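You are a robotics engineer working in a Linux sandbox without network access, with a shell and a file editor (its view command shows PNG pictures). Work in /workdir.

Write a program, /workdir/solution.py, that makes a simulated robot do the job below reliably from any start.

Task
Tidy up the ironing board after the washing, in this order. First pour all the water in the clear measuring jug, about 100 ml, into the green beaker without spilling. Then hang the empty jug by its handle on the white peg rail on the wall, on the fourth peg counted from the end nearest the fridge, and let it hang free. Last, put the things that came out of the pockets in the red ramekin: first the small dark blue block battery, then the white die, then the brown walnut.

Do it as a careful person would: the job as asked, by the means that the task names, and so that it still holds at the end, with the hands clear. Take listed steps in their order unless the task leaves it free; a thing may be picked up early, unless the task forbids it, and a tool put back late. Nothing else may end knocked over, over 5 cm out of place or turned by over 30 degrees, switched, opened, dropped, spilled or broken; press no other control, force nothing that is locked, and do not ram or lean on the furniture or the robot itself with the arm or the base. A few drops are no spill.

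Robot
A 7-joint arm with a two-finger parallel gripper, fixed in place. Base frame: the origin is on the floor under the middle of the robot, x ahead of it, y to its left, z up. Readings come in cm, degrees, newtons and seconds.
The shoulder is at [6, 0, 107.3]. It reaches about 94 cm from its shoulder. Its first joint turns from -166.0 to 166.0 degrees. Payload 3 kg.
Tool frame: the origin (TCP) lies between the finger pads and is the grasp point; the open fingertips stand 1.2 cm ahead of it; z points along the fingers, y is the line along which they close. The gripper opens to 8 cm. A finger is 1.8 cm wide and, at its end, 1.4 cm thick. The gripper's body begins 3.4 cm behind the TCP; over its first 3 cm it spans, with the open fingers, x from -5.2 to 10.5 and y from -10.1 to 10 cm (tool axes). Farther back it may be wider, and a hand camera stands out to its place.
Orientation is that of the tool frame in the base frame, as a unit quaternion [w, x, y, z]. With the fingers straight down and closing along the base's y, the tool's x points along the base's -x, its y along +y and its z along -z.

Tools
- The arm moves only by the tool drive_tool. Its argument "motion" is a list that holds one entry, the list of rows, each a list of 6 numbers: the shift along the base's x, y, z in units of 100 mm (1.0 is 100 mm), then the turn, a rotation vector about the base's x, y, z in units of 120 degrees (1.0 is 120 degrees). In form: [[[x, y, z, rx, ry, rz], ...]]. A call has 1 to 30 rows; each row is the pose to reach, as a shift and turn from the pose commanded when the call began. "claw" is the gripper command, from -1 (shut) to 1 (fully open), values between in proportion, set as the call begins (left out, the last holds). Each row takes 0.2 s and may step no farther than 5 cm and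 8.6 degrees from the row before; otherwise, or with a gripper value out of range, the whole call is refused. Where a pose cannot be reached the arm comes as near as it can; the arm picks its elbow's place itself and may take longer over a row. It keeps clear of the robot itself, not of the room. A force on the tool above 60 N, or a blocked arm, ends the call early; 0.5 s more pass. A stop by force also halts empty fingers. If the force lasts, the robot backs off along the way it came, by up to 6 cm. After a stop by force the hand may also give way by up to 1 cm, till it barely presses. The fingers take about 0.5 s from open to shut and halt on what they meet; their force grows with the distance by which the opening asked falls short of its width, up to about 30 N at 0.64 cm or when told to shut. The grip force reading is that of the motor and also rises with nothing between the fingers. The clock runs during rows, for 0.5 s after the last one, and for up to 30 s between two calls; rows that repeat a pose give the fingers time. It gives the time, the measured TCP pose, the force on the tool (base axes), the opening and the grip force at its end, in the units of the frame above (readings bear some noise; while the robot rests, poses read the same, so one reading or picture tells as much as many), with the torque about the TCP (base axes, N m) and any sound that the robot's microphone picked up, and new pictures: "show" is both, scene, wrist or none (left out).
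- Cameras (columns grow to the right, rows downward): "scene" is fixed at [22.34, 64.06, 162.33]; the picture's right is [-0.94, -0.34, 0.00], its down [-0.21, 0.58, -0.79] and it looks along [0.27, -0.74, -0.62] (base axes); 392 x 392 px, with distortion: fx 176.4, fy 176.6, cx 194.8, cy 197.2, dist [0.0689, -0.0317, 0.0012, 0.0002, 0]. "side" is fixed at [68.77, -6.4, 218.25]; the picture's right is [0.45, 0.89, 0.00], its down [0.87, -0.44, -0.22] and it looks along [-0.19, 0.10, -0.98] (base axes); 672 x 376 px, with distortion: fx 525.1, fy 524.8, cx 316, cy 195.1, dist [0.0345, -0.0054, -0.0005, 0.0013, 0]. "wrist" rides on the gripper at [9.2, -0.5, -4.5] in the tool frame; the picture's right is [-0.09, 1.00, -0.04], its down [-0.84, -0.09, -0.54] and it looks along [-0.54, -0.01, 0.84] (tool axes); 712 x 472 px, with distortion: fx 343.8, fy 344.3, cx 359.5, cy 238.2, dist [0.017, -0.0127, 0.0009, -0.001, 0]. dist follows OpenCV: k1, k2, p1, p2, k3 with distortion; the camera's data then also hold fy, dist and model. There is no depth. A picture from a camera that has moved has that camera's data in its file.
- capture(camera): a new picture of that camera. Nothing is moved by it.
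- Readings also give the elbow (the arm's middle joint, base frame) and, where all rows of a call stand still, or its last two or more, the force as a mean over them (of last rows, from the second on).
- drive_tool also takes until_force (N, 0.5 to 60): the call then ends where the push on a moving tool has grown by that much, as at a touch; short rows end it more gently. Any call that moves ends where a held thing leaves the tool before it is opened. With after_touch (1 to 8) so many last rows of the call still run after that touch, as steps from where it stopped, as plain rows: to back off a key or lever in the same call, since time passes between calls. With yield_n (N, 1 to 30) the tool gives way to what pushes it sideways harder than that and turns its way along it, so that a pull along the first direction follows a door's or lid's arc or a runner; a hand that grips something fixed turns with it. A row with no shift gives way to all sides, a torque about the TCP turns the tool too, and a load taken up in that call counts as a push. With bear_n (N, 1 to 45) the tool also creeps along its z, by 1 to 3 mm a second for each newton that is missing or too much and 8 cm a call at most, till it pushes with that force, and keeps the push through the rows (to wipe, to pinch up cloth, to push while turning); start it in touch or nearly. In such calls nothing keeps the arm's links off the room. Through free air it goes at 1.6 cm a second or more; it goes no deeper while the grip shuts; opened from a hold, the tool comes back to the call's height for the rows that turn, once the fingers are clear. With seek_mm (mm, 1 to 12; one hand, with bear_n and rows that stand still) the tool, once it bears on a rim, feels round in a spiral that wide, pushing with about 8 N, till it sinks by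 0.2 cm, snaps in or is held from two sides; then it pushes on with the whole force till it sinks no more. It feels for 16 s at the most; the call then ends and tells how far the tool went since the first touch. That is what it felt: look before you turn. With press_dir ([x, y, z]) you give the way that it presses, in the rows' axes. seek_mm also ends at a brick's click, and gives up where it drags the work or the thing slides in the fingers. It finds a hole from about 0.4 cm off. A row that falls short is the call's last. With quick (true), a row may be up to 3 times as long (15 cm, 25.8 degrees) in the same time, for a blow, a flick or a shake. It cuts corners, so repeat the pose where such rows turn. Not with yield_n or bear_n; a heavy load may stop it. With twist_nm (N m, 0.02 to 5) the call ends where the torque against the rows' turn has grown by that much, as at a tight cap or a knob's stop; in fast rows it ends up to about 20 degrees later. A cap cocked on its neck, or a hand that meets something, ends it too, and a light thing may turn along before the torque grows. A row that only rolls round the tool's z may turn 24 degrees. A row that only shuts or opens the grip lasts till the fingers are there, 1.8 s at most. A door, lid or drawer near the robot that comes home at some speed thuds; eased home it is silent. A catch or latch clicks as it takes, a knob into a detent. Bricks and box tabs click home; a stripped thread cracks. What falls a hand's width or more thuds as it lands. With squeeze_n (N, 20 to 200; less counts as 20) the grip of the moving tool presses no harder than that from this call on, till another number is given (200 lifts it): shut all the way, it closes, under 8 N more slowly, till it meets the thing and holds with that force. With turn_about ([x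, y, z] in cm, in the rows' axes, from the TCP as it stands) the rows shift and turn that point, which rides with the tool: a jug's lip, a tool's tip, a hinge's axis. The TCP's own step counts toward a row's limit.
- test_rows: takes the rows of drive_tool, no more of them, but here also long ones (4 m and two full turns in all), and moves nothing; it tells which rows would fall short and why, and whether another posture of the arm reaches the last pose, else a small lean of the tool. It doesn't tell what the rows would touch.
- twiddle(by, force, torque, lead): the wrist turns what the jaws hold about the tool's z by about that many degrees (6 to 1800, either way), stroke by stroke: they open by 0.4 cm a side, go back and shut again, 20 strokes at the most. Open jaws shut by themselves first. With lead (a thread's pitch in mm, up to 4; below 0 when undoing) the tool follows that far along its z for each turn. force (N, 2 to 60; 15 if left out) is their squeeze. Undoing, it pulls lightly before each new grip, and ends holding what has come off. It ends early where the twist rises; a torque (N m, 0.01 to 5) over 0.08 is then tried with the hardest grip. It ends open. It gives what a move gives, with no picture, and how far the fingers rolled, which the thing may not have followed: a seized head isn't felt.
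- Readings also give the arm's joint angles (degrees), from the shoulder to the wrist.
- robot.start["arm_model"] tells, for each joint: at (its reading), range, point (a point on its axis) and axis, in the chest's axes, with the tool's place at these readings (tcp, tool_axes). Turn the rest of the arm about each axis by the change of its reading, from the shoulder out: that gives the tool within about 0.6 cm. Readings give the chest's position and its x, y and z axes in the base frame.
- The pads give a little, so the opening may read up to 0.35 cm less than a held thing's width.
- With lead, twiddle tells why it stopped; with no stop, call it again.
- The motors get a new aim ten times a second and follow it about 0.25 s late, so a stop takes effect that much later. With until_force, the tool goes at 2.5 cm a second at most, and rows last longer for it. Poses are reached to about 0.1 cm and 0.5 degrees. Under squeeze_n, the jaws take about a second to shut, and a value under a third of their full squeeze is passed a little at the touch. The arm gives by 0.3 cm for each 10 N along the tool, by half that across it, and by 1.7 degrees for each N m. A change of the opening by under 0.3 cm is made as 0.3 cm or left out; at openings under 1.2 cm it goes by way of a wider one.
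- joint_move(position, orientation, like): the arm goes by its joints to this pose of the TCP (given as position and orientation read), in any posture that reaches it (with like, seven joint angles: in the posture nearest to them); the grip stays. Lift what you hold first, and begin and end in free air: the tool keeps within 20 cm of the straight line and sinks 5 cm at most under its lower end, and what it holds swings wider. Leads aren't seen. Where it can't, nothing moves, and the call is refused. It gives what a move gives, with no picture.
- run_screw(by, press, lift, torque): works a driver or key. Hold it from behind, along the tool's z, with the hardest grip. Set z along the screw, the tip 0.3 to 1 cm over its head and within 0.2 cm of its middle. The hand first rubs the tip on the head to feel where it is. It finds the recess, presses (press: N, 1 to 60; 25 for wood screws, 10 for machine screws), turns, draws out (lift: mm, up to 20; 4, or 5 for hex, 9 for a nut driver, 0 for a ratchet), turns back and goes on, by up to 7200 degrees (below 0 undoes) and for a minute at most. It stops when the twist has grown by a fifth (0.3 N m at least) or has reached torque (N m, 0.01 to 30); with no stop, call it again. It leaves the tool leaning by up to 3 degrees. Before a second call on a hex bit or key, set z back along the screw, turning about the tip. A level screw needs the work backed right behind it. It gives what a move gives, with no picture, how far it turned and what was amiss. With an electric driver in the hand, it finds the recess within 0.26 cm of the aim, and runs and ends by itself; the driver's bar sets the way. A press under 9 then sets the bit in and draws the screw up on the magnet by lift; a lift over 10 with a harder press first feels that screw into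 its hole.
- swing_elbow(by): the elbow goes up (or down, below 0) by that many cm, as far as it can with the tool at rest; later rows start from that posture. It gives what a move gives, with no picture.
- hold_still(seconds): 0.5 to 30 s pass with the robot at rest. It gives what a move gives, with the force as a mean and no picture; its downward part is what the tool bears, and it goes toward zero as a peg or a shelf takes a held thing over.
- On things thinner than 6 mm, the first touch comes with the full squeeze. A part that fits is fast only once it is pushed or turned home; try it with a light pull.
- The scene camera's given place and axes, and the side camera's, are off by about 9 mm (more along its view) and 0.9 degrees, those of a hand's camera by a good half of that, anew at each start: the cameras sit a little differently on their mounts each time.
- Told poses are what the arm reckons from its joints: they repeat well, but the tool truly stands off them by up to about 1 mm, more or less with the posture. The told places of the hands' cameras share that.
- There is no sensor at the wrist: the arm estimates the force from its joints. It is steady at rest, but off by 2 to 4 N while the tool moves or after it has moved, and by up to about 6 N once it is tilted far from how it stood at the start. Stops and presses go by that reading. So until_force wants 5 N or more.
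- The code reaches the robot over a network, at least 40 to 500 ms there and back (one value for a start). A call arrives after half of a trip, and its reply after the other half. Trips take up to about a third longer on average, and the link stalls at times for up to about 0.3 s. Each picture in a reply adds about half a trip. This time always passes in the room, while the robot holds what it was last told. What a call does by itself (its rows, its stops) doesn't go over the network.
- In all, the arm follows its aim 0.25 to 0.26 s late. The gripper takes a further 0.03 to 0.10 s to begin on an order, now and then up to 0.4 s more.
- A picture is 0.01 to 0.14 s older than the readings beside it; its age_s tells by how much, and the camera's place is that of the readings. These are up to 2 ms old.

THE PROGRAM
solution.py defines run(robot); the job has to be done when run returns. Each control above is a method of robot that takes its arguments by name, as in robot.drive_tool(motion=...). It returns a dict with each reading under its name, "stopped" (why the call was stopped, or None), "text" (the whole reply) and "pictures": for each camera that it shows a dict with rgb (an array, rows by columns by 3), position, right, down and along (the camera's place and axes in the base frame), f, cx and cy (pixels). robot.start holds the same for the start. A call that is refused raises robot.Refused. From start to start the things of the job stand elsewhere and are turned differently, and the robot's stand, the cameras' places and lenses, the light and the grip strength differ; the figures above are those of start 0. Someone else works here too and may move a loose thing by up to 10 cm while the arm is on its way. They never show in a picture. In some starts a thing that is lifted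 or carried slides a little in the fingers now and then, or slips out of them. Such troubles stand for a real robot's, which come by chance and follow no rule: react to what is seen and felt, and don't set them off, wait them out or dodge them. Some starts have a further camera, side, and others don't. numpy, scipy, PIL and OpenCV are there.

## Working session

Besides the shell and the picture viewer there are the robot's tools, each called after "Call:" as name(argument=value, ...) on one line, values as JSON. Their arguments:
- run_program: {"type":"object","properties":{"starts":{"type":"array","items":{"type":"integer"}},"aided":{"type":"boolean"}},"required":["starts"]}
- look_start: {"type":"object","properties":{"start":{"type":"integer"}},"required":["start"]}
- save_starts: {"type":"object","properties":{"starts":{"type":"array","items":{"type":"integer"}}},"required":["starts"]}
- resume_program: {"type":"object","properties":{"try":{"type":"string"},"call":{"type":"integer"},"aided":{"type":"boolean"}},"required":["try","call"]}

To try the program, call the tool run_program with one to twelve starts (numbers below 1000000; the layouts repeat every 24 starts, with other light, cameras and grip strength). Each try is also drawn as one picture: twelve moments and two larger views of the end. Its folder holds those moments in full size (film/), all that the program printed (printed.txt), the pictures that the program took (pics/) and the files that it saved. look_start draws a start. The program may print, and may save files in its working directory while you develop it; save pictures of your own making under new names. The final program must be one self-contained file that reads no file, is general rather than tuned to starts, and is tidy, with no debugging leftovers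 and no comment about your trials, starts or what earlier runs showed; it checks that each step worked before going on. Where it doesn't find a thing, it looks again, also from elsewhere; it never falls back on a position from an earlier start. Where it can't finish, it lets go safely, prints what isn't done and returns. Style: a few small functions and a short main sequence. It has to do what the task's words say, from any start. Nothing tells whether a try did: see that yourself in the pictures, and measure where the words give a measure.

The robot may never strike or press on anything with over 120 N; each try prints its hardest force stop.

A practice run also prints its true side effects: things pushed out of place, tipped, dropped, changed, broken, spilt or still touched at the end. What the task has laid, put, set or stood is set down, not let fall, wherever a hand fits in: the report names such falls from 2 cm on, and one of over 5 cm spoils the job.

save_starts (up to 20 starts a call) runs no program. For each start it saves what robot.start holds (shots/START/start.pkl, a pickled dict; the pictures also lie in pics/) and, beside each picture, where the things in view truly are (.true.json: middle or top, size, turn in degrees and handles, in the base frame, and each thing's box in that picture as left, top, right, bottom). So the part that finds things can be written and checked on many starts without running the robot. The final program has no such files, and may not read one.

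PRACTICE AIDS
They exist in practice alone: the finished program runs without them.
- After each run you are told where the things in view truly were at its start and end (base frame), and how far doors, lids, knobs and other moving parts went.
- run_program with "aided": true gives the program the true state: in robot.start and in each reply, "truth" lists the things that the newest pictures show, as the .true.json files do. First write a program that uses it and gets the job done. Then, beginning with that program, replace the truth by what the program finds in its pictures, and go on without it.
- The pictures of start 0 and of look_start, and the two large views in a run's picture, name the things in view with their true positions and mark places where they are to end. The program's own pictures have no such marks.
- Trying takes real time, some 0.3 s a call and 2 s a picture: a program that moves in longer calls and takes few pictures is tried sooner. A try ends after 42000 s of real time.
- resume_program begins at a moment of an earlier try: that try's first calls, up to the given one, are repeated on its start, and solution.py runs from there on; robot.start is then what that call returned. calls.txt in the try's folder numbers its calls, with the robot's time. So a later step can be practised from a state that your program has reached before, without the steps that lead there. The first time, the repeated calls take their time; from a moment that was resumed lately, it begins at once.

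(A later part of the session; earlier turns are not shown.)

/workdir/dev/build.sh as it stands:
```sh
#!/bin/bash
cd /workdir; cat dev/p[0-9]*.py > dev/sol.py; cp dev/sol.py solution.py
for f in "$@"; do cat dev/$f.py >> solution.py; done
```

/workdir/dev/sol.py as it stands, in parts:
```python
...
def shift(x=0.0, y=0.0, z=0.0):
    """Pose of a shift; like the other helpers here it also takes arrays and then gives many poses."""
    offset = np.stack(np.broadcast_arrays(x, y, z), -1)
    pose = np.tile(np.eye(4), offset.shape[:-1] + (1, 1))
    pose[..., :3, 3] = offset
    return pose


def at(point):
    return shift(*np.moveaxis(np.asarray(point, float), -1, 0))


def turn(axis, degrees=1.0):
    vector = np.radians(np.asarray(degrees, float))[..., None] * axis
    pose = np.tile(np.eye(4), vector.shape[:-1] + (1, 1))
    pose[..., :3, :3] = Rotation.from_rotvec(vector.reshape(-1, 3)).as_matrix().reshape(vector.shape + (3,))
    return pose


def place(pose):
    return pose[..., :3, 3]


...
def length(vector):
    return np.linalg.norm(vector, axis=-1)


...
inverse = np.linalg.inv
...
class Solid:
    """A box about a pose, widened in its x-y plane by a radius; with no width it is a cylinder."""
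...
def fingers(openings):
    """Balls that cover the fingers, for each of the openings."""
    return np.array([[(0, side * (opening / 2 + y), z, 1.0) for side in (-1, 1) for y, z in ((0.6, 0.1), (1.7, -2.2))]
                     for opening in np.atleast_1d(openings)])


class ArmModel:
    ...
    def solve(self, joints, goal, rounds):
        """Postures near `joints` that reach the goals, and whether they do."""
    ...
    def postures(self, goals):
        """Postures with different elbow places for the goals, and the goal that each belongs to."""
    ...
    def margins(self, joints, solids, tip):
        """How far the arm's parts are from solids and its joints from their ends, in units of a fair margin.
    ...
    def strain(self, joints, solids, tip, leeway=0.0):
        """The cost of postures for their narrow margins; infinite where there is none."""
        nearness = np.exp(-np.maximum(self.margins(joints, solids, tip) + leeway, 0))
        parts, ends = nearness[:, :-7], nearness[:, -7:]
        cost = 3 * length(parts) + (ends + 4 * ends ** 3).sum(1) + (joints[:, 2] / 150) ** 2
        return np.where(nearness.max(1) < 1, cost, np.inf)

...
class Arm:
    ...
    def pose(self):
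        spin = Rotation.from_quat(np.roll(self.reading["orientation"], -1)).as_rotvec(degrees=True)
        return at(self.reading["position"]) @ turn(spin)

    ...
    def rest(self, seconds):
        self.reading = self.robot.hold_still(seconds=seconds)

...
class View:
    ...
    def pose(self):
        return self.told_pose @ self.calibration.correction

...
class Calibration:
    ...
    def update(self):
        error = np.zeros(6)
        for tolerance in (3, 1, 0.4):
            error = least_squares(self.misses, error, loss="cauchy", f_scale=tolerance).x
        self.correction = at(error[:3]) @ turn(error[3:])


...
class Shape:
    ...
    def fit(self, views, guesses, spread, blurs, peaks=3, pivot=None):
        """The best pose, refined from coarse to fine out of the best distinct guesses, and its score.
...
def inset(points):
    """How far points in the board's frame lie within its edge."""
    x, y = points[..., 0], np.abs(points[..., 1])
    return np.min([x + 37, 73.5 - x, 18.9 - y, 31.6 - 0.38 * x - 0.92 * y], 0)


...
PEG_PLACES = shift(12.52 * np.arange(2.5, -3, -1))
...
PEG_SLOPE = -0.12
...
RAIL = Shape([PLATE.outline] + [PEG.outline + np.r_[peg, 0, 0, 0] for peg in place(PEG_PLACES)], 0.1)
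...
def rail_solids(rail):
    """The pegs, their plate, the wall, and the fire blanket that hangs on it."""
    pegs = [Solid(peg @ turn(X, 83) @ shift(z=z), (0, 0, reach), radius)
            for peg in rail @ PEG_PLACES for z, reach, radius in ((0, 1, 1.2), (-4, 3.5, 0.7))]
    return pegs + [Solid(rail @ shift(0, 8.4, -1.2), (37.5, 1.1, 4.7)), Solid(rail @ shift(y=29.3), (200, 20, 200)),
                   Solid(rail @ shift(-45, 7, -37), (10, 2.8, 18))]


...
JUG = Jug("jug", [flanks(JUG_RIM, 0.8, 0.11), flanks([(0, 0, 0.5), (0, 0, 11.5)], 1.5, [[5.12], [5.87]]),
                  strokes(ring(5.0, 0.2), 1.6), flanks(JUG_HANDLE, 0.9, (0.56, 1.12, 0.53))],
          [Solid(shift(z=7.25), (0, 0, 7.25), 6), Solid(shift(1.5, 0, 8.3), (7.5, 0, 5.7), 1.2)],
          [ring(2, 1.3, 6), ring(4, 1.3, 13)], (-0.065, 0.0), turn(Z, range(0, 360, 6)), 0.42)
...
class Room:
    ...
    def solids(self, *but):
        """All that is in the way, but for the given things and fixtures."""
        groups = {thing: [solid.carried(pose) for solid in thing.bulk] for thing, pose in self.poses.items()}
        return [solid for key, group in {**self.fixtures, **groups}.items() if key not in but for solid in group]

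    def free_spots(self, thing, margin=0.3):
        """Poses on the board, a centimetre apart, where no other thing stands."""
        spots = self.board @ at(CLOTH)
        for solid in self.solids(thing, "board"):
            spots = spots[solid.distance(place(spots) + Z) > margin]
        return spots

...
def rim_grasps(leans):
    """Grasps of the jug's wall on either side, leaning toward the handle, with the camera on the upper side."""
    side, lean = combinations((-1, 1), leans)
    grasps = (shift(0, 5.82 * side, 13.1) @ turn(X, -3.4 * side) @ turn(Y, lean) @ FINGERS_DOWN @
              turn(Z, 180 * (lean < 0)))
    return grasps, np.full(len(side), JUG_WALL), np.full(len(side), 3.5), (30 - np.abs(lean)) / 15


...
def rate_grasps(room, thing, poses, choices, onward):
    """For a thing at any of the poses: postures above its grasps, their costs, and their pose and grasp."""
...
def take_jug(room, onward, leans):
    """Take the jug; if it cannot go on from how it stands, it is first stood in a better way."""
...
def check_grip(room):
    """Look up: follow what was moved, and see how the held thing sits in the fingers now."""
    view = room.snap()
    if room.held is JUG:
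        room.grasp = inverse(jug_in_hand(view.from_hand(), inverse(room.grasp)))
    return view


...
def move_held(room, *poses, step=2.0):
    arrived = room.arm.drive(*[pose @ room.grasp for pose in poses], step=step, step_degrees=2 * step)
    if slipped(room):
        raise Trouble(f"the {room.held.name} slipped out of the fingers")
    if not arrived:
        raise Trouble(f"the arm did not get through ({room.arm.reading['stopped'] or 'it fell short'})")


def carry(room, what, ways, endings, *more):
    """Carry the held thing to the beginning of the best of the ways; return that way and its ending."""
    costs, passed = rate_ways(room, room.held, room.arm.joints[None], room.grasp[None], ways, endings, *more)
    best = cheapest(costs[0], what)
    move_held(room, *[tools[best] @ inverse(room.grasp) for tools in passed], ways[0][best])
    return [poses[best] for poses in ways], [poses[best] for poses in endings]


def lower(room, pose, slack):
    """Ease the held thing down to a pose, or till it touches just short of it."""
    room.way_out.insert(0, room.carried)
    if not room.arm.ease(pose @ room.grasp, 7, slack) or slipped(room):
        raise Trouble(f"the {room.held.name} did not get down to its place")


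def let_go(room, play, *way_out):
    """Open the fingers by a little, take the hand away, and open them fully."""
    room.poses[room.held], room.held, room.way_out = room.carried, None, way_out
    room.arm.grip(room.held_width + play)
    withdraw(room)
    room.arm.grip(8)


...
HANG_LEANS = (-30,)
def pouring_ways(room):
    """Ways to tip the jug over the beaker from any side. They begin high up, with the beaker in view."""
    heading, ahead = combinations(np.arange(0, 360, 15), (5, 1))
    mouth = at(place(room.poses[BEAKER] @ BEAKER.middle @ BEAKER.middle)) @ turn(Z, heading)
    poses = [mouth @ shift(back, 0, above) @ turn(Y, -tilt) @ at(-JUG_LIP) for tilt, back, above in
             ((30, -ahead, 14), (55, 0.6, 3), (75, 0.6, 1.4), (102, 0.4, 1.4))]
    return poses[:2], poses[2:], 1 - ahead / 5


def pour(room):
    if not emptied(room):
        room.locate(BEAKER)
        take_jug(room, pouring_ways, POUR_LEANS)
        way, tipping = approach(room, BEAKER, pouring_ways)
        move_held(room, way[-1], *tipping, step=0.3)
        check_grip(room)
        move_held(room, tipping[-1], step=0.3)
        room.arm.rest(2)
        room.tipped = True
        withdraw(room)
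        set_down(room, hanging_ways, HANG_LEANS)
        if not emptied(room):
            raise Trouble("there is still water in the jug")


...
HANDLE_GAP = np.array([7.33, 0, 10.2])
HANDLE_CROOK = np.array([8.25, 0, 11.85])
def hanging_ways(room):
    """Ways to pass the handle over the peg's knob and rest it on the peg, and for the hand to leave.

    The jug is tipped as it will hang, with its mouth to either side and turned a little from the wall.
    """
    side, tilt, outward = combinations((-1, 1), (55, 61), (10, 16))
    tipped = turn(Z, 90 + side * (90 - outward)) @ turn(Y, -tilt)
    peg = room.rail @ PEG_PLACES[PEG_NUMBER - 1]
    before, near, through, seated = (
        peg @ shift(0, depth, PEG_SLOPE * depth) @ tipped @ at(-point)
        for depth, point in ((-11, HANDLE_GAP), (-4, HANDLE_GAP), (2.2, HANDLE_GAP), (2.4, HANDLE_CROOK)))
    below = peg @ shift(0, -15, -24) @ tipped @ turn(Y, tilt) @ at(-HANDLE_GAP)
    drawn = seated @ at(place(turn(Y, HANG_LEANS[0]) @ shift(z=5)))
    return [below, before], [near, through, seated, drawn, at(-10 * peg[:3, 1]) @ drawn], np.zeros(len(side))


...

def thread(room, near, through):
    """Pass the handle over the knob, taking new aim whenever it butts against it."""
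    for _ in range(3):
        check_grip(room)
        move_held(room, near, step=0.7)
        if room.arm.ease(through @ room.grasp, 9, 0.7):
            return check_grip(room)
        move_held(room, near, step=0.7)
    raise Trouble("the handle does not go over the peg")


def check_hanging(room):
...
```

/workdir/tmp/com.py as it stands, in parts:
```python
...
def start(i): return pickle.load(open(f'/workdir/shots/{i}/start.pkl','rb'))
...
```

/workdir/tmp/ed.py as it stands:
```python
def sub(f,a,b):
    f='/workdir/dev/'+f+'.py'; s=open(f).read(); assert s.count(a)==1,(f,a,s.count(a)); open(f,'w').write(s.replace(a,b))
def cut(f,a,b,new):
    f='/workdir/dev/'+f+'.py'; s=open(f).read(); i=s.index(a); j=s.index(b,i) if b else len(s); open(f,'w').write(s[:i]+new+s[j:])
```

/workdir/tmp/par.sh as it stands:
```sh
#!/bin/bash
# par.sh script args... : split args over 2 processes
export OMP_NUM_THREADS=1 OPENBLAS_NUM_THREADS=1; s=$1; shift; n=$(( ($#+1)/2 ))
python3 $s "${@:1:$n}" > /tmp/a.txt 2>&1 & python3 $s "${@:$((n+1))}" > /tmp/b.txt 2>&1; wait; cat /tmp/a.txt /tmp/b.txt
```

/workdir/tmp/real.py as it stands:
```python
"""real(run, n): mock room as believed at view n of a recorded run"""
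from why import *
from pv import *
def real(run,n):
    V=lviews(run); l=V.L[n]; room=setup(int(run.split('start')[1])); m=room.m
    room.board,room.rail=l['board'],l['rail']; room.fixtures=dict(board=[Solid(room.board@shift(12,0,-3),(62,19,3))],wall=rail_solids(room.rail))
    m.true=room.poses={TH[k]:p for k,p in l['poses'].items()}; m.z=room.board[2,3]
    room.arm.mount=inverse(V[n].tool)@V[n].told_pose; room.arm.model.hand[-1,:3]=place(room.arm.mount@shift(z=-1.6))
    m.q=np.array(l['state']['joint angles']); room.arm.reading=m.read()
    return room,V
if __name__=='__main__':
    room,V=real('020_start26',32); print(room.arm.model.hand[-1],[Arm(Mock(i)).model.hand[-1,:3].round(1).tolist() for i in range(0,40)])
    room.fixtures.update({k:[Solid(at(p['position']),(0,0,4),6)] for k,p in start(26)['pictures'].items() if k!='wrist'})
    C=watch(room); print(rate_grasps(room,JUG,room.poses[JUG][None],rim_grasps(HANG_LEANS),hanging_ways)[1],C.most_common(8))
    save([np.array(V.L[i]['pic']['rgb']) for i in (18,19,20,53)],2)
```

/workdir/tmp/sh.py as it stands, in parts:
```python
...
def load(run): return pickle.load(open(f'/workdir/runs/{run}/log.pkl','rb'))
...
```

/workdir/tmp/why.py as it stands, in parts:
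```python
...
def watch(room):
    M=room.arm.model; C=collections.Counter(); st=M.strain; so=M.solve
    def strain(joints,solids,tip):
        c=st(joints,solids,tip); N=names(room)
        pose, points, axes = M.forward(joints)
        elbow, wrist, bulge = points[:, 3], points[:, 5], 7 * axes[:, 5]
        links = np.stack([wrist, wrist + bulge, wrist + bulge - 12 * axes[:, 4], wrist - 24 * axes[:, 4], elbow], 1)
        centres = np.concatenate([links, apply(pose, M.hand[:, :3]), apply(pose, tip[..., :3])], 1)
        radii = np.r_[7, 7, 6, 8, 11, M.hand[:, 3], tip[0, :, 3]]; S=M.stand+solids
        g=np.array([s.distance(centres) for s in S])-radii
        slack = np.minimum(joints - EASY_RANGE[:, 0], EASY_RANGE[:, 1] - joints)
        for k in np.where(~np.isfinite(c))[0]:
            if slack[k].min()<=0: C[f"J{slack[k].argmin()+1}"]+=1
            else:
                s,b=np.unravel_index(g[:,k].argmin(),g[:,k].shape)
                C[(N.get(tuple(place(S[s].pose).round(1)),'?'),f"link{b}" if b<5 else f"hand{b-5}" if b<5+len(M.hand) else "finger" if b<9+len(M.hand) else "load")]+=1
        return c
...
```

View /workdir/tmp/o.png

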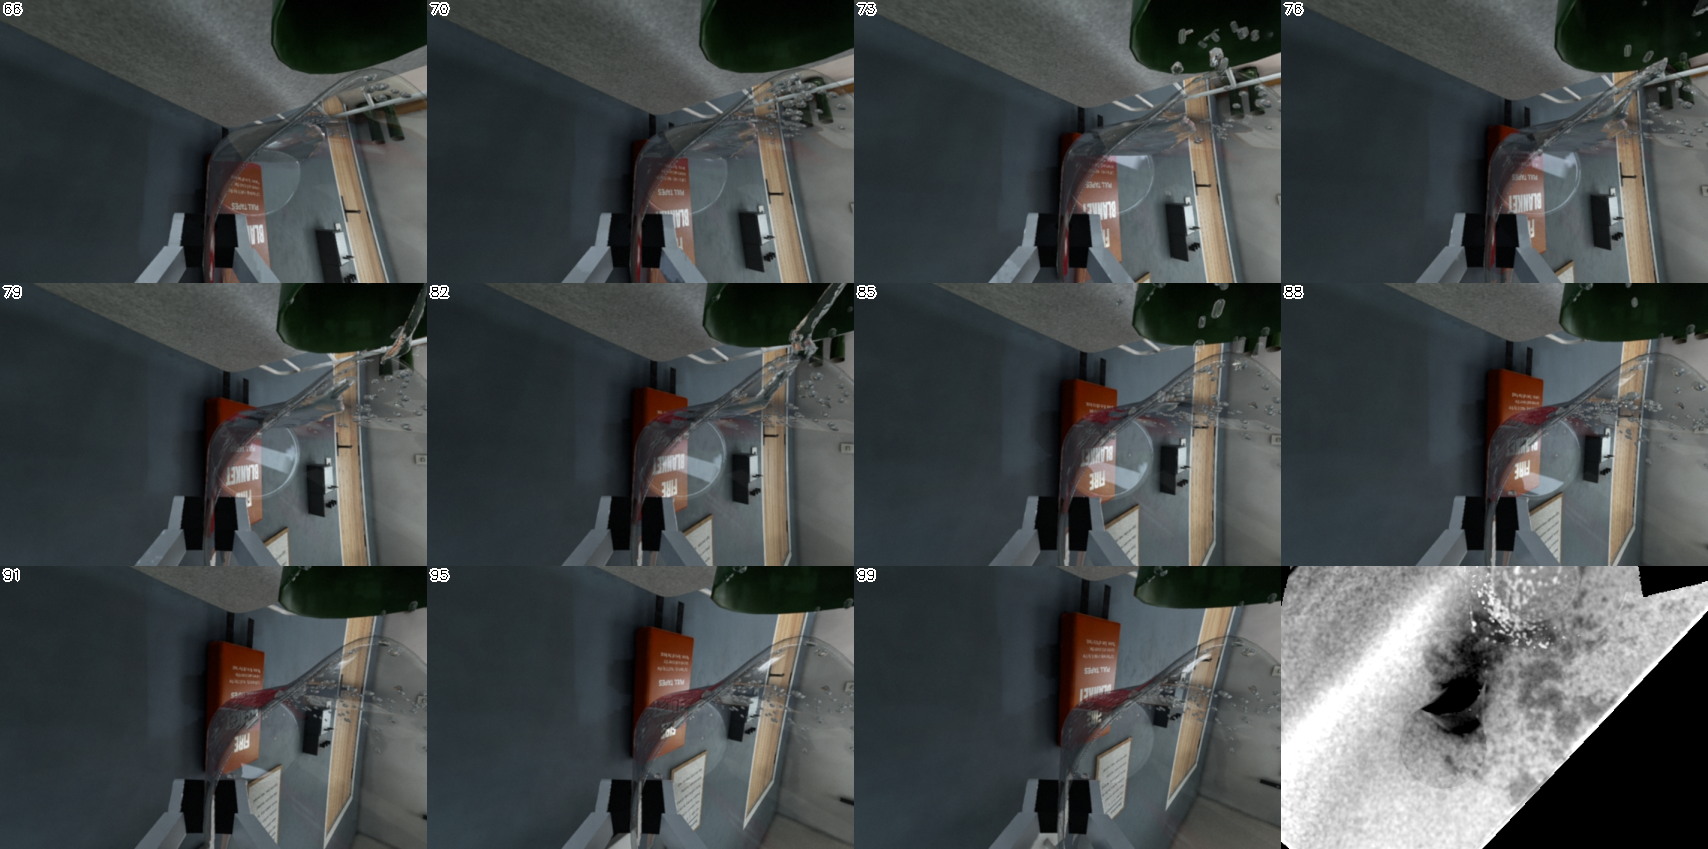

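```bash
cd /workdir; cat > tmp/variant.py <<'E'
RUN='020_start32'
def variant(room,pose):
    move_held(room,pose(68,.6,.6),pose(90,.6,-.5),pose(102,.4,-.5),step=.3); room.arm.rest(2)
E
```

```text
(no output)
```

Call:
resume_program(try="020_start32", call=52)

```text
start 32: the program ran to its end; ended at 166 s after 17 calls; force stops 0; side effects: none; picture: runs/022_start32/film.png
truly, at the start (base frame, cm): measuring jug middle [49.2, 42.6, 95.8], turned -3.0 degrees; picnic beaker middle [31.4, 37.9, 93.3], turned -107.0 degrees; nine volt battery middle [68.9, 54.1, 89.9], turned -168.0 degrees; ramekin middle [65.6, 36.0, 90.7], turned -95.0 degrees; die middle [50.2, 58.0, 89.5], turned -67.0 degrees; walnut middle [60.6, 47.6, 90.1], turned 132.0 degrees
truly, at the end (base frame, cm): measuring jug middle [49.3, 42.6, 95.8], turned -1.0 degrees; picnic beaker middle [31.4, 37.8, 93.3], turned -106.0 degrees; nine volt battery middle [68.9, 54.1, 89.9], turned -168.0 degrees; ramekin middle [65.6, 36.0, 90.7], turned -95.0 degrees; die middle [50.2, 58.0, 89.5], turned -67.0 degrees; walnut middle [60.6, 47.6, 90.1], turned 132.0 degrees; ironing board middle [55.5, 44.8, 44.5], turned 2.0 degrees; dosing ball middle [76.4, 51.4, 91.3], turned -88.0 degrees
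21 s
```

```bash
cd /workdir && cat > tmp/variant.py <<'E'
RUN='020_start32'
def variant(room,pose):
    move_held(room,pose(62,.6,1.2),step=.3); room.arm.rest(1)
    move_held(room,pose(68,.6,.6),pose(90,.6,-.5),pose(102,.4,-.5),step=.8); room.arm.rest(2)
E
```

```text
(no output)
```

Call:
resume_program(try="020_start32", call=52)

```text
start 32: the program ran to its end; ended at 159 s after 17 calls; force stops 0; side effects: none; picture: runs/023_start32/film.png
truly, at the start (base frame, cm): measuring jug middle [49.2, 42.6, 95.8], turned -3.0 degrees; picnic beaker middle [31.4, 37.9, 93.3], turned -107.0 degrees; nine volt battery middle [68.9, 54.1, 89.9], turned -168.0 degrees; ramekin middle [65.6, 36.0, 90.7], turned -95.0 degrees; die middle [50.2, 58.0, 89.5], turned -67.0 degrees; walnut middle [60.6, 47.6, 90.1], turned 132.0 degrees
truly, at the end (base frame, cm): measuring jug middle [49.4, 42.6, 95.8], turned -1.0 degrees; picnic beaker middle [31.4, 37.8, 93.3], turned -106.0 degrees; nine volt battery middle [68.9, 54.1, 89.9], turned -168.0 degrees; ramekin middle [65.6, 36.0, 90.7], turned -95.0 degrees; die middle [50.2, 58.0, 89.5], turned -67.0 degrees; walnut middle [60.6, 47.6, 90.1], turned 132.0 degrees; ironing board middle [55.5, 44.8, 44.5], turned 2.0 degrees; dosing ball middle [76.4, 51.4, 91.3], turned -88.0 degrees
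14 s
```

```bash
cd /workdir && python3 -c "
import cv2,numpy as np
cv2.imwrite('tmp/o.png',np.hstack([cv2.imread(f'runs/0{n}_start32/wet.png') for n in (21,22,23)]))"
```

```text
(no output)
```

View /workdir/tmp/o.png

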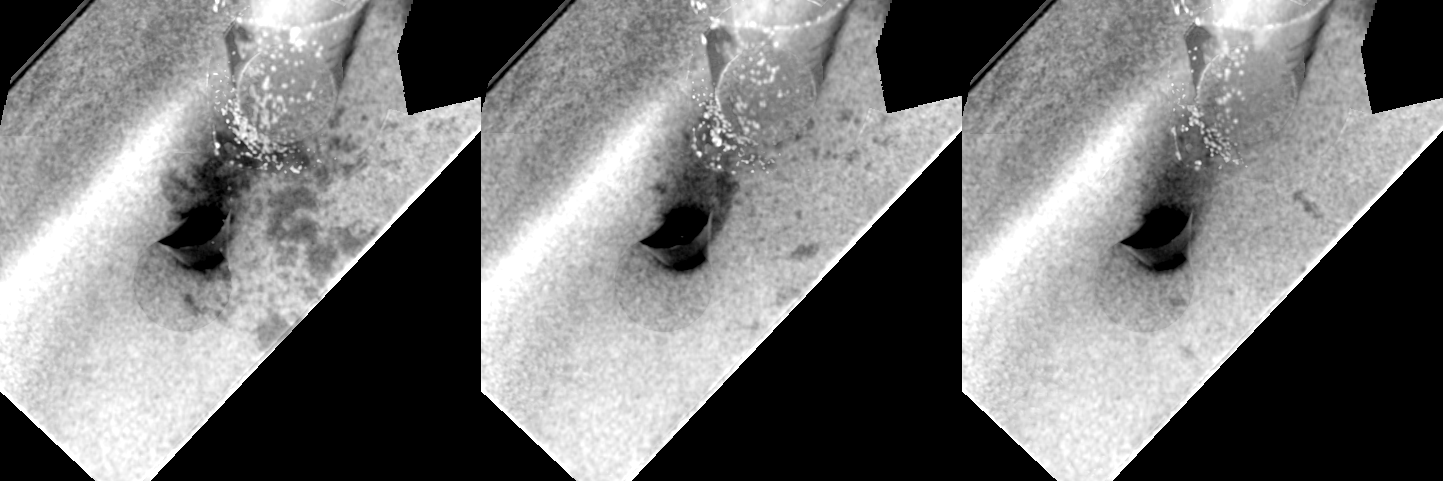

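```bash
cd /workdir && cat > tmp/variant.py <<'E'
RUN='020_start32'
def variant(room,pose):
    move_held(room,pose(68,1,1.1),pose(90,1,.2),pose(102,1,.2),step=.9); room.arm.rest(2)
E
```

```text
(no output)
```

Call:
resume_program(try="020_start32", call=52)

```text
start 32: the program ran to its end; ended at 154 s after 15 calls; force stops 0; side effects: none; picture: runs/024_start32/film.png
truly, at the start (base frame, cm): measuring jug middle [49.2, 42.6, 95.8], turned -3.0 degrees; picnic beaker middle [31.4, 37.9, 93.3], turned -107.0 degrees; nine volt battery middle [68.9, 54.1, 89.9], turned -168.0 degrees; ramekin middle [65.6, 36.0, 90.7], turned -95.0 degrees; die middle [50.2, 58.0, 89.5], turned -67.0 degrees; walnut middle [60.6, 47.6, 90.1], turned 132.0 degrees
truly, at the end (base frame, cm): measuring jug middle [49.3, 42.7, 95.8], turned -1.0 degrees; picnic beaker middle [31.4, 37.9, 93.3], turned -107.0 degrees; nine volt battery middle [68.9, 54.1, 89.9], turned -168.0 degrees; ramekin middle [65.6, 36.0, 90.7], turned -95.0 degrees; die middle [50.2, 58.0, 89.5], turned -67.0 degrees; walnut middle [60.6, 47.6, 90.1], turned 132.0 degrees; ironing board middle [55.5, 44.8, 44.5], turned 2.0 degrees; dosing ball middle [76.4, 51.4, 91.3], turned -88.0 degrees
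10 s
```

```bash
cd /workdir && sed -i 's/step=.9/step=1.4/' tmp/variant.py
```

```text
(no output)
```

Call:
resume_program(try="020_start32", call=52)

```text
start 32: the program ran to its end; ended at 152 s after 15 calls; force stops 0; side effects: none; picture: runs/025_start32/film.png
truly, at the start (base frame, cm): measuring jug middle [49.2, 42.6, 95.8], turned -3.0 degrees; picnic beaker middle [31.4, 37.9, 93.3], turned -107.0 degrees; nine volt battery middle [68.9, 54.1, 89.9], turned -168.0 degrees; ramekin middle [65.6, 36.0, 90.7], turned -95.0 degrees; die middle [50.2, 58.0, 89.5], turned -67.0 degrees; walnut middle [60.6, 47.6, 90.1], turned 132.0 degrees
truly, at the end (base frame, cm): measuring jug middle [49.4, 42.6, 95.8], turned -1.0 degrees; picnic beaker middle [31.4, 37.9, 93.3], turned -107.0 degrees; nine volt battery middle [68.9, 54.1, 89.9], turned -168.0 degrees; ramekin middle [65.6, 36.0, 90.7], turned -95.0 degrees; die middle [50.2, 58.0, 89.5], turned -67.0 degrees; walnut middle [60.6, 47.6, 90.1], turned 132.0 degrees; ironing board middle [55.5, 44.8, 44.5], turned 2.0 degrees; dosing ball middle [76.4, 51.4, 91.3], turned -88.0 degrees
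8 s
```

```bash
cd /workdir && sed -i 's/step=1.4/step=2.0/' tmp/variant.py
```

```text
(no output)
```

Call:
resume_program(try="020_start32", call=52)

```text
start 32: the program ran to its end; ended at 151 s after 15 calls; force stops 0; side effects: none; picture: runs/026_start32/film.png
truly, at the start (base frame, cm): measuring jug middle [49.2, 42.6, 95.8], turned -3.0 degrees; picnic beaker middle [31.4, 37.9, 93.3], turned -107.0 degrees; nine volt battery middle [68.9, 54.1, 89.9], turned -168.0 degrees; ramekin middle [65.6, 36.0, 90.7], turned -95.0 degrees; die middle [50.2, 58.0, 89.5], turned -67.0 degrees; walnut middle [60.6, 47.6, 90.1], turned 132.0 degrees
truly, at the end (base frame, cm): measuring jug middle [49.4, 42.6, 95.8], turned -1.0 degrees; picnic beaker middle [31.4, 37.9, 93.3], turned -107.0 degrees; nine volt battery middle [68.9, 54.1, 89.9], turned -168.0 degrees; ramekin middle [65.6, 36.0, 90.7], turned -95.0 degrees; die middle [50.2, 58.0, 89.5], turned -67.0 degrees; walnut middle [60.6, 47.6, 90.1], turned 132.0 degrees; ironing board middle [55.5, 44.8, 44.5], turned 2.0 degrees; dosing ball middle [76.4, 51.4, 91.3], turned -88.0 degrees
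7 s
```

```bash
cd /workdir && python3 -c "
import cv2,numpy as np
cv2.imwrite('tmp/o.png',np.hstack([cv2.imread(f'runs/0{n}_start32/wet.png') for n in (24,25,26)]))"
```

```text
(no output)
```

View /workdir/tmp/o.png

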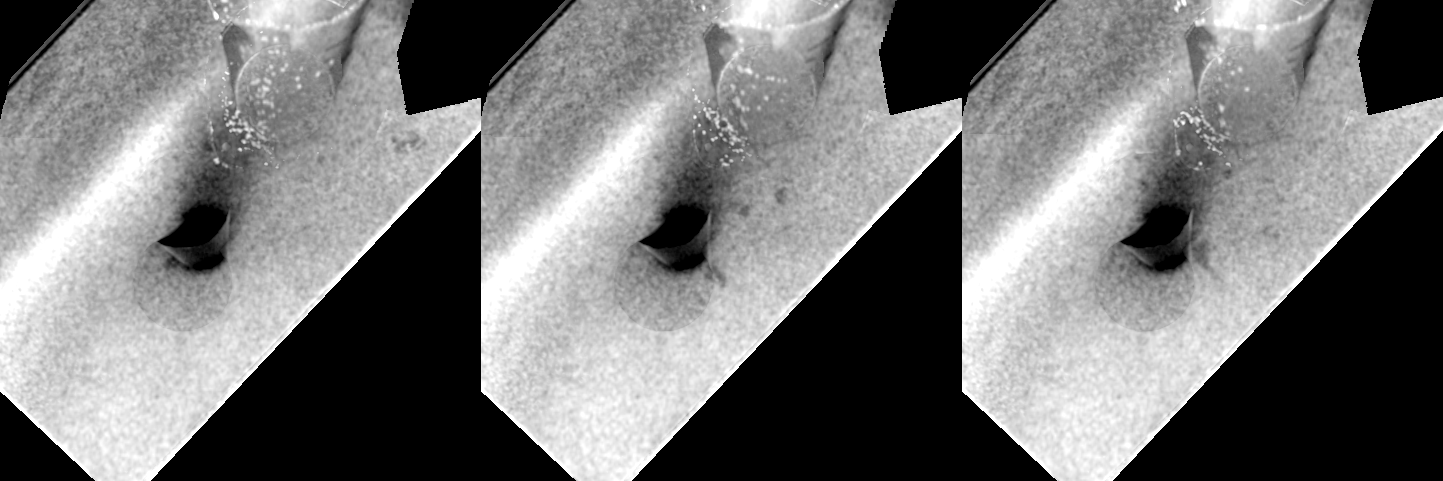

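```bash
cd /workdir && cat > tmp/e.py <<'E'
from ed import *
sub('p7_job','((30, -ahead, 14), (55, 0.6, 3), (75, 0.6, 1.4), (102, 0.4, 1.4))','((30, -ahead, 14), (55, 0.6, 3), (68, 1, 1.2), (90, 1, 0.3), (102, 1, 0.3))')
sub('p7_job','''        move_held(room, way[-1], *tipping, step=0.3)
''','''        move_held(room, way[-1], step=0.3)
        move_held(room, *tipping, step=1.0)  # in one go: a trickle would spray
''')
E
cd tmp && python3 e.py && cd .. && dev/build.sh wrap; cat > tmp/t42.py <<'E'
from real import *
room,V=real('020_start26',32); M=room.arm.model
print(place(room.rail@PEG_PLACES[3])-M.shoulder,place(LAY[2][1]@PEG_PLACES[3])-M.shoulder)
print([int(length(place(r@PEG_PLACES[3])-M.shoulder)) for b,r in (LAY[i] for i in range(24))])
ways,ends,_=hanging_ways(room); G=rim_grasps(HANG_LEANS)[0]
for g in G:
    i,q=M.postures(ends[1]@g); c=M.strain(q,room.solids(JUG),fingers(3))
    for a,b,d in zip(i,q,c):
        if np.isfinite(d): print(a,b.round(),round(d,1))
room.held=JUG; room.grasp=rim_grasps((30,))[0][0]
thing=JUG; spots = room.free_spots(thing, 8); spots = place(spots[inset(place(inverse(room.board) @ spots)) > 8]); spots = spots[np.linspace(0, len(spots) - 1, 12).astype(int)]
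poses=(at(spots) @ turn(Z, range(0, 360, 30))[:, None]).reshape(-1,4,4)
for fx in (0,1):
    if fx: room.fixtures.update({k:[Solid(at(p['position']),(0,0,4),6)] for k,p in start(26)['pictures'].items() if k!='wrist'}); print({k:place(v[0].pose) for k,v in room.fixtures.items()})
    C=watch(room); _,c,i,_=rate_grasps(room,JUG,poses,rim_grasps(HANG_LEANS),hanging_ways); L=np.full(144,99.); np.minimum.at(L,i,c)
    print((L<99).reshape(12,12).sum(1),L.min(),C.most_common(12))
E
python3 tmp/t42.py
```

```text
[ 7.8  75.36 36.19] [ 7.41 73.89 36.62]
[78, 75, 82, 83, 77, 83, 79, 76, 76, 77, 83, 77, 77, 84, 78, 80, 75, 79, 77, 79, 75, 78, 82, 78]
0 [ 90.  20.  20.  73. -92.  90. -86.] 3.5
0 [116.  20. -16.  73. -80.  82. -86.] 4.6
1 [ 82.  15.  24.  81. -92.  81. -84.] 3.3
1 [114.  14. -14.  81. -83.  75. -85.] 4.0
2 [ 90.  19.  18.  77. -97.  89. -82.] 1.7
2 [117.  19. -18.  77. -86.  82. -82.] 3.5
3 [ 83.  14.  22.  85. -98.  81. -80.] 1.5
3 [115.  14. -16.  84. -89.  75. -80.] 2.5
7 [43. 50. 52. 41. 53. 92. 98.] 2.5
7 [49. 47. 33. 40. 68. 97. 96.] 2.4
7 [ 57.  44.  12.  40.  84. 102.  95.] 2.5
[0 0 0 0 0 0 0 0 0 0 0 0] 99.0 [('J7', 3393), ('J4', 2611), (('stand2', 'link3'), 2559), ('unreached3', 2170), ('J1', 674), (('stand1', 'link4'), 334), (('stand2', 'link2'), 326), (('stand1', 'link3'), 198), (('wall8', 'hand0'), 190), (('wall12', 'hand0'), 189), (('wall10', 'hand20'), 161), (('wall10', 'hand16'), 148)]
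{'board': array([23.98, 49.29, 84.49]), 'wall': array([ 51.18,  79.04, 143.5 ]), 'scene': array([ 40.04, -48.9 , 162.3 ]), 'side': array([ 21.75,  49.65, 219.  ])}
[0 0 0 0 0 0 0 0 0 0 0 0] 99.0 [('J7', 3393), ('J4', 2611), (('stand2', 'link3'), 2559), ('unreached3', 2170), ('J1', 674), (('stand1', 'link4'), 334), (('stand2', 'link2'), 326), (('stand1', 'link3'), 198), (('wall8', 'hand0'), 190), (('wall12', 'hand0'), 189), (('wall10', 'hand20'), 161), (('wall10', 'hand16'), 148)]
```

```bash
cd /workdir && cat > tmp/t43.py <<'E'
from real import *
room,V=real('020_start26',32); M=room.arm.model
ways,ends,_=hanging_ways(room); G=rim_grasps(HANG_LEANS)[0]; S=room.solids(JUG)
def info(q):
    m=M.margins(q,S,fingers(3))[0]; k=m.argmin(); return f"{q[0].round().astype(int)} {m[k]:.1f}@{k if k<len(m)-7 else 'J%d'%(k-len(m)+8)}"
for w in (3,7):
  for g in G:
    i,Q=M.postures((ends[1]@g)[w][None]); c=M.strain(Q,S,fingers(3)) if len(Q) else []
    for q0 in Q[np.isfinite(c)][:1]:
        for seq,names in (([ends[0],ways[1],ways[0]],'near before below'),(ends[2:],'seat drawn out')):
            q=q0[None]
            for p,n in zip(seq,names.split()): q,ok=M.solve(q,(p@g)[w][None],20); print(w,n,ok,info(q))
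E
python3 tmp/t43.py
```

```text
3 near [ True] [ 81   2  22  98 -94  79 -78] 0.0@3
3 before [ True] [ 80 -12  21 111 -90  75 -78] -0.6@3
3 below [ True] [ 85 -15   7 118 -28  66 -99] 1.0@3
3 seat [ True] [ 83  15  22  86 -98  80 -79] 1.7@4
3 drawn [ True] [ 86  14  24  88 -97  86 -78] 1.0@3
3 out [ True] [ 83  -6  24 109 -91  82 -74] -0.6@3
7 near [ True] [24 36 57 67 62 92 90] 1.9@J7
7 before [ True] [ 7 23 62 83 70 98 85] 2.4@J7
7 below [ True] [10  1 54 98 29 87 71] 3.2@4
7 seat [ True] [41 48 53 48 54 90 95] 1.4@J4
7 drawn [ True] [ 47  59  52  26  50  99 102] -0.4@J4
7 out [ True] [ 20  29  49  74  69 101  84] 2.4@J7
```

```bash
cd /workdir && cat > tmp/e.py <<'E'
from ed import *
sub('p2_arm','np.r_[7, 7, 6, 8, 11,','np.r_[7, 7, 6, 7, 11,')
cut('p7_job','    before, near, through, seated = (','def thread','''    near, through, seated = (peg @ shift(0, depth, PEG_SLOPE * depth) @ tipped @ at(-point)
                             for depth, point in ((-4.5, HANDLE_GAP), (2.2, HANDLE_GAP), (2.4, HANDLE_CROOK)))
    below = peg @ shift(0, -15, -24) @ tipped @ turn(Y, tilt) @ at(-HANDLE_GAP)
    drawn = seated @ at(place(turn(Y, HANG_LEANS[0]) @ shift(z=5)))
    return [below, near], [through, seated, drawn, at(-5 * peg[:3, 1]) @ drawn], np.zeros(len(side))


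def hang(room):
    room.rail, _ = RAIL.fit(room.rail_views, room.rail, (0.2, 0.2, 0.2, 0, 0, 0.3, 0.005), (1, 1))
    take_jug(room, hanging_ways, HANG_LEANS)
    (below, near), (through, seated, *leaving) = carry(room, "the peg", *hanging_ways(room))
    check_grip(room)
    move_held(room, near)
    room.way_out = [near, below]
    thread(room, near, through)
    lower(room, seated, 1.2)
    let_go(room, 5.5, *leaving)
    check_hanging(room)


''')
E
cd tmp && python3 e.py && cd .. && dev/build.sh wrap; sed -i 's/7, 7, 6, 8, 11/7, 7, 6, 7, 11/; s/def strain(joints,solids,tip):/def strain(joints,solids,tip,*a):/' tmp/why.py; cat > tmp/t42.py <<'E'
from real import *
for r in sys.argv[1:]:
    k=[i for i,l in enumerate(load(r)) if l['tag']=='hang/take'][0]
    room,V=real(r,k); M=room.arm.model; n=int(r.split('start')[1]); out=[]
    room.fixtures.update({k:[Solid(at(p['position']),(0,0,4),6)] for k,p in start(n%24)['pictures'].items() if k!='wrist'})
    spots = room.free_spots(JUG, 8); spots = place(spots[inset(place(inverse(room.board) @ spots)) > 8]); spots = spots[np.linspace(0, len(spots) - 1, 6).astype(int)]
    poses=(at(spots) @ turn(Z, range(0, 360, 30))[:, None]).reshape(-1,4,4)
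    for side in (0,1):
        def ways(room):
            w,e,c=hanging_ways(room); h=len(c)//2; s=slice(side*h,side*h+h); return [p[s] for p in w],[p[s] for p in e],c[s]
        _,c,i,_=rate_grasps(room,JUG,poses,rim_grasps(HANG_LEANS),ways); L=np.full(72,99.); np.minimum.at(L,i,c); out+=[(L<99).sum(),L.min().round(1)]
    print(r,(place(room.rail@PEG_PLACES[3])-M.shoulder).round(1),*out,flush=True)
E
tmp/par.sh tmp/t42.py 020_start{26,29,32,46,51,59} 017_start{18,19,20,21,23} 016_start{7,13,14,15,16,17} 015_start{0,1,4,6,10}
```

```text
020_start26 [ 7.8 75.4 36.2] 26 5.8 0 99.0
020_start29 [50.8 55.  37. ] 45 3.5 47 3.5
020_start32 [30.9 60.1 37.2] 28 3.6 0 99.0
020_start46 [43.8 57.9 36.7] 39 3.5 43 3.5
020_start51 [37.9 64.5 36. ] 34 3.8 0 99.0
020_start59 [33.6 59.6 36.7] 29 3.8 0 99.0
017_start18 [28.5 61.3 35.6] 34 3.7 0 99.0
017_start19 [34.7 63.5 36.4] 30 3.7 0 99.0
017_start20 [65.5 28.8 36.5] 33 3.4 0 99.0
017_start21 [38.3 57.7 36.1] 28 3.7 0 99.0
017_start23 [37.2 61.4 36.6] 27 3.6 0 99.0
016_start7 [28.9 61.5 36.1] 34 3.7 0 99.0
016_start13 [52.3 52.1 37.3] 36 3.4 35 3.6
016_start14 [34.1 58.9 37.6] 31 3.7 0 99.0
016_start15 [31.2 63.1 36.6] 24 3.6 0 99.0
016_start16 [35.2 55.6 37.6] 41 3.7 0 99.0
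016_start17 [33.8 64.  36.3] 33 3.6 0 99.0
015_start0 [68.4 14.3 36.4] 29 3.6 0 99.0
015_start1 [28.6 59.9 35.6] 35 3.7 0 99.0
015_start4 [28.7 61.9 36.6] 32 3.6 0 99.0
015_start6 [23.4 67.5 36.2] 18 3.6 0 99.0
015_start10 [68.9 31.4 35.8] 48 3.4 0 99.0
```

```bash
cd /workdir && cat > tmp/t44.py <<'E'
from real import *
import inspect
src=inspect.getsource(hanging_ways)
room,V=real('020_start26',26); r0=room.rail
spots = room.free_spots(JUG, 8); spots = place(spots[inset(place(inverse(room.board) @ spots)) > 8]); spots = spots[np.linspace(0, len(spots) - 1, 6).astype(int)]
poses=(at(spots) @ turn(Z, range(0, 360, 30))[:, None]).reshape(-1,4,4)
for t in (55,61,67):
  for o in (10,16,22):
    exec(src.replace('(55, 61), (10, 16)',f'{t},{o}')); out=[]
    for d in ((0,0,0),(0,-.5,1.5),(0,.5,-1.5)):
        room.rail=r0@shift(*d); room.fixtures['wall']=rail_solids(room.rail)
        _,c,i,_=rate_grasps(room,JUG,poses,rim_grasps(HANG_LEANS),hanging_ways); L=np.full(72,99.); np.minimum.at(L,i,c); out+=[(L<99).sum(),L.min().round(1),'|']
    print(t,o,*out)
E
python3 tmp/t44.py
```

```text
55 10 0 99.0 | 0 99.0 | 24 7.5 |
55 16 0 99.0 | 0 99.0 | 24 6.9 |
55 22 32 5.2 | 31 5.3 | 37 5.1 |
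61 10 0 99.0 | 0 99.0 | 24 5.0 |
61 16 26 5.8 | 11 7.0 | 35 4.9 |
61 22 35 3.6 | 33 3.6 | 37 3.5 |
67 10 23 5.0 | 1 10.0 | 24 4.4 |
67 16 34 3.5 | 33 3.6 | 37 3.4 |
67 22 35 3.0 | 33 3.1 | 37 3.0 |
```

```bash
cd /workdir && cat > tmp/e.py <<'E'
from ed import *
sub('p7_job','(55, 61), (10, 16)','(55, 61, 67), (10, 16)')
sub('p7_job','@ drawn], np.zeros(len(side))','@ drawn], 1.2 * (tilt > 65)')
E
cd tmp && python3 e.py && cd .. && dev/build.sh wrap
```

```text
(no output)
```

Call:
run_program(starts=[26,48,54,62,73,84], aided=true)

```text
start 26: the program ran to its end; ended at 463 s after 205 calls; force stops 0; side effects: none; picture: runs/027_start26/film.png
truly, at the start (base frame, cm): measuring jug middle [9.4, 35.4, 94.8], turned 100.0 degrees; picnic beaker middle [9.7, 61.8, 92.3], turned 26.0 degrees; nine volt battery middle [34.2, 58.5, 88.8], turned -102.0 degrees; ramekin middle [43.9, 44.7, 89.7], turned 37.0 degrees; die middle [43.5, 65.4, 88.5], turned -152.0 degrees; walnut middle [41.6, 34.8, 89.0], turned -38.0 degrees
truly, at the end (base frame, cm): measuring jug middle [13.2, 78.1, 135.0], turned 166.0 degrees; picnic beaker middle [9.7, 61.8, 92.3], turned 26.0 degrees; nine volt battery middle [46.0, 43.9, 89.4], turned -134.0 degrees; ramekin middle [45.2, 44.6, 89.7], turned 34.0 degrees; die middle [45.5, 46.6, 89.0], turned -134.0 degrees; walnut middle [43.5, 44.8, 89.6], turned -107.0 degrees; dosing ball middle [44.0, 57.3, 90.3], turned -84.0 degrees; ironing board middle [23.6, 49.2, 43.5], turned 6.0 degrees
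All done.

start 48: the program ran to its end; ended at 506 s after 238 calls; force stops 0; side effects: none; picture: runs/027_start48/film.png
truly, at the start (base frame, cm): measuring jug middle [73.6, 7.0, 95.0], turned 41.0 degrees; picnic beaker middle [35.5, 44.3, 92.5], turned 8.0 degrees; nine volt battery middle [47.3, 4.0, 89.0], turned -20.0 degrees; ramekin middle [65.6, -9.7, 89.8], turned 5.0 degrees; die middle [55.6, 21.8, 88.7], turned 73.0 degrees; walnut middle [61.2, -19.5, 89.2], turned 111.0 degrees
truly, at the end (base frame, cm): measuring jug middle [77.0, 16.4, 135.0], turned -20.0 degrees; picnic beaker middle [35.5, 44.3, 92.5], turned 8.0 degrees; nine volt battery middle [66.2, -11.5, 89.6], turned 24.0 degrees; ramekin middle [65.9, -10.4, 89.8], turned 3.0 degrees; die middle [67.4, -8.9, 89.3], turned 98.0 degrees; walnut middle [64.8, -9.0, 89.9], turned 108.0 degrees; dosing ball middle [78.4, -5.0, 90.5], turned -139.0 degrees; ironing board middle [60.1, 6.9, 43.7], turned -49.0 degrees
All done.

start 54: the program ran to its end; ended at 507 s after 270 calls; force stops 0; side effects: none; picture: runs/027_start54/film.png
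truly, at the start (base frame, cm): measuring jug middle [-0.6, 60.2, 94.7], turned -158.0 degrees; picnic beaker middle [-0.5, 44.0, 92.3], turned -20.0 degrees; nine volt battery middle [22.9, 62.5, 88.8], turned 10.0 degrees; ramekin middle [29.7, 40.9, 89.6], turned 82.0 degrees; die middle [13.8, 67.6, 88.4], turned -140.0 degrees; walnut middle [51.4, 40.1, 89.0], turned 166.0 degrees
truly, at the end (base frame, cm): measuring jug middle [29.6, 70.2, 134.9], turned 20.0 degrees; picnic beaker middle [-0.5, 44.0, 92.3], turned -20.0 degrees; nine volt battery middle [29.2, 39.7, 89.4], turned -21.0 degrees; ramekin middle [29.6, 40.9, 89.6], turned 82.0 degrees; die middle [28.6, 42.0, 89.0], turned -179.0 degrees; walnut middle [31.1, 41.8, 89.6], turned -68.0 degrees; dosing ball middle [48.2, 59.2, 90.2], turned -86.0 degrees; ironing board middle [27.6, 51.6, 43.4], turned 4.0 degrees
Trouble: the fingers missed the battery.
Trouble: the battery slipped out of the fingers.
Trouble: the battery slipped out of the fingers.
All done.

start 62: the program ran to its end; ended at 501 s after 232 calls; force stops 0; side effects: none; picture: runs/027_start62/film.png
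truly, at the start (base frame, cm): measuring jug middle [9.2, 36.2, 96.1], turned -155.0 degrees; picnic beaker middle [3.8, 54.5, 93.6], turned 127.0 degrees; nine volt battery middle [34.1, 35.9, 90.1], turned 33.0 degrees; ramekin middle [58.7, 40.1, 90.9], turned 124.0 degrees; die middle [42.6, 55.9, 89.7], turned 170.0 degrees; walnut middle [60.8, 31.9, 90.3], turned -43.0 degrees
truly, at the end (base frame, cm): measuring jug middle [40.3, 61.7, 136.1], turned 17.0 degrees; picnic beaker middle [3.8, 54.5, 93.6], turned 127.0 degrees; nine volt battery middle [59.3, 41.3, 90.7], turned -19.0 degrees; ramekin middle [59.0, 40.0, 90.9], turned 125.0 degrees; die middle [60.4, 38.7, 90.3], turned -88.0 degrees; walnut middle [57.4, 39.1, 90.9], turned -72.0 degrees; dosing ball middle [64.2, 49.1, 91.6], turned -90.0 degrees; ironing board middle [43.1, 43.1, 44.7], turned 0.0 degrees
All done.

start 73: the program ran to its end; ended at 389 s after 210 calls; force stops 0; side effects: none; picture: runs/027_start73/film.png
truly, at the start (base frame, cm): measuring jug middle [29.9, 37.3, 94.2], turned 104.0 degrees; picnic beaker middle [27.0, 59.9, 91.7], turned -92.0 degrees; nine volt battery middle [75.8, 32.7, 88.2], turned 72.0 degrees; ramekin middle [64.4, 38.0, 89.1], turned -49.0 degrees; die middle [58.7, 55.2, 87.9], turned 146.0 degrees; walnut middle [74.0, 45.0, 88.4], turned -41.0 degrees
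truly, at the end (base frame, cm): measuring jug middle [34.8, 62.6, 134.3], turned 17.0 degrees; picnic beaker middle [27.0, 59.9, 91.7], turned -92.0 degrees; nine volt battery middle [64.0, 39.7, 88.8], turned 17.0 degrees; ramekin middle [64.4, 38.5, 89.1], turned -49.0 degrees; die middle [63.0, 37.2, 88.5], turned -89.0 degrees; walnut middle [66.1, 37.6, 89.2], turned -93.0 degrees; dosing ball middle [74.0, 51.4, 89.7], turned -88.0 degrees; ironing board middle [53.1, 44.7, 42.9], turned 2.0 degrees
All done.

start 84: the program ran to its end; ended at 399 s after 211 calls; force stops 0; side effects: none; picture: runs/027_start84/film.png
truly, at the start (base frame, cm): measuring jug middle [56.8, 49.2, 95.0], turned -34.0 degrees; picnic beaker middle [35.5, 26.1, 92.6], turned -170.0 degrees; nine volt battery middle [75.7, 25.8, 89.1], turned 27.0 degrees; ramekin middle [77.6, 40.5, 89.9], turned -109.0 degrees; die middle [74.5, 53.0, 88.7], turned 93.0 degrees; walnut middle [83.2, 21.7, 89.3], turned -65.0 degrees
truly, at the end (base frame, cm): measuring jug middle [44.5, 60.0, 135.1], turned 21.0 degrees; picnic beaker middle [35.5, 26.0, 92.6], turned -170.0 degrees; nine volt battery middle [78.6, 42.1, 89.7], turned -13.0 degrees; ramekin middle [78.2, 40.6, 89.9], turned -104.0 degrees; die middle [79.7, 39.1, 89.3], turned 67.0 degrees; walnut middle [77.5, 39.7, 90.1], turned -131.0 degrees; dosing ball middle [88.0, 42.5, 90.5], turned -96.0 degrees; ironing board middle [66.4, 38.7, 43.7], turned -6.0 degrees
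All done.
```

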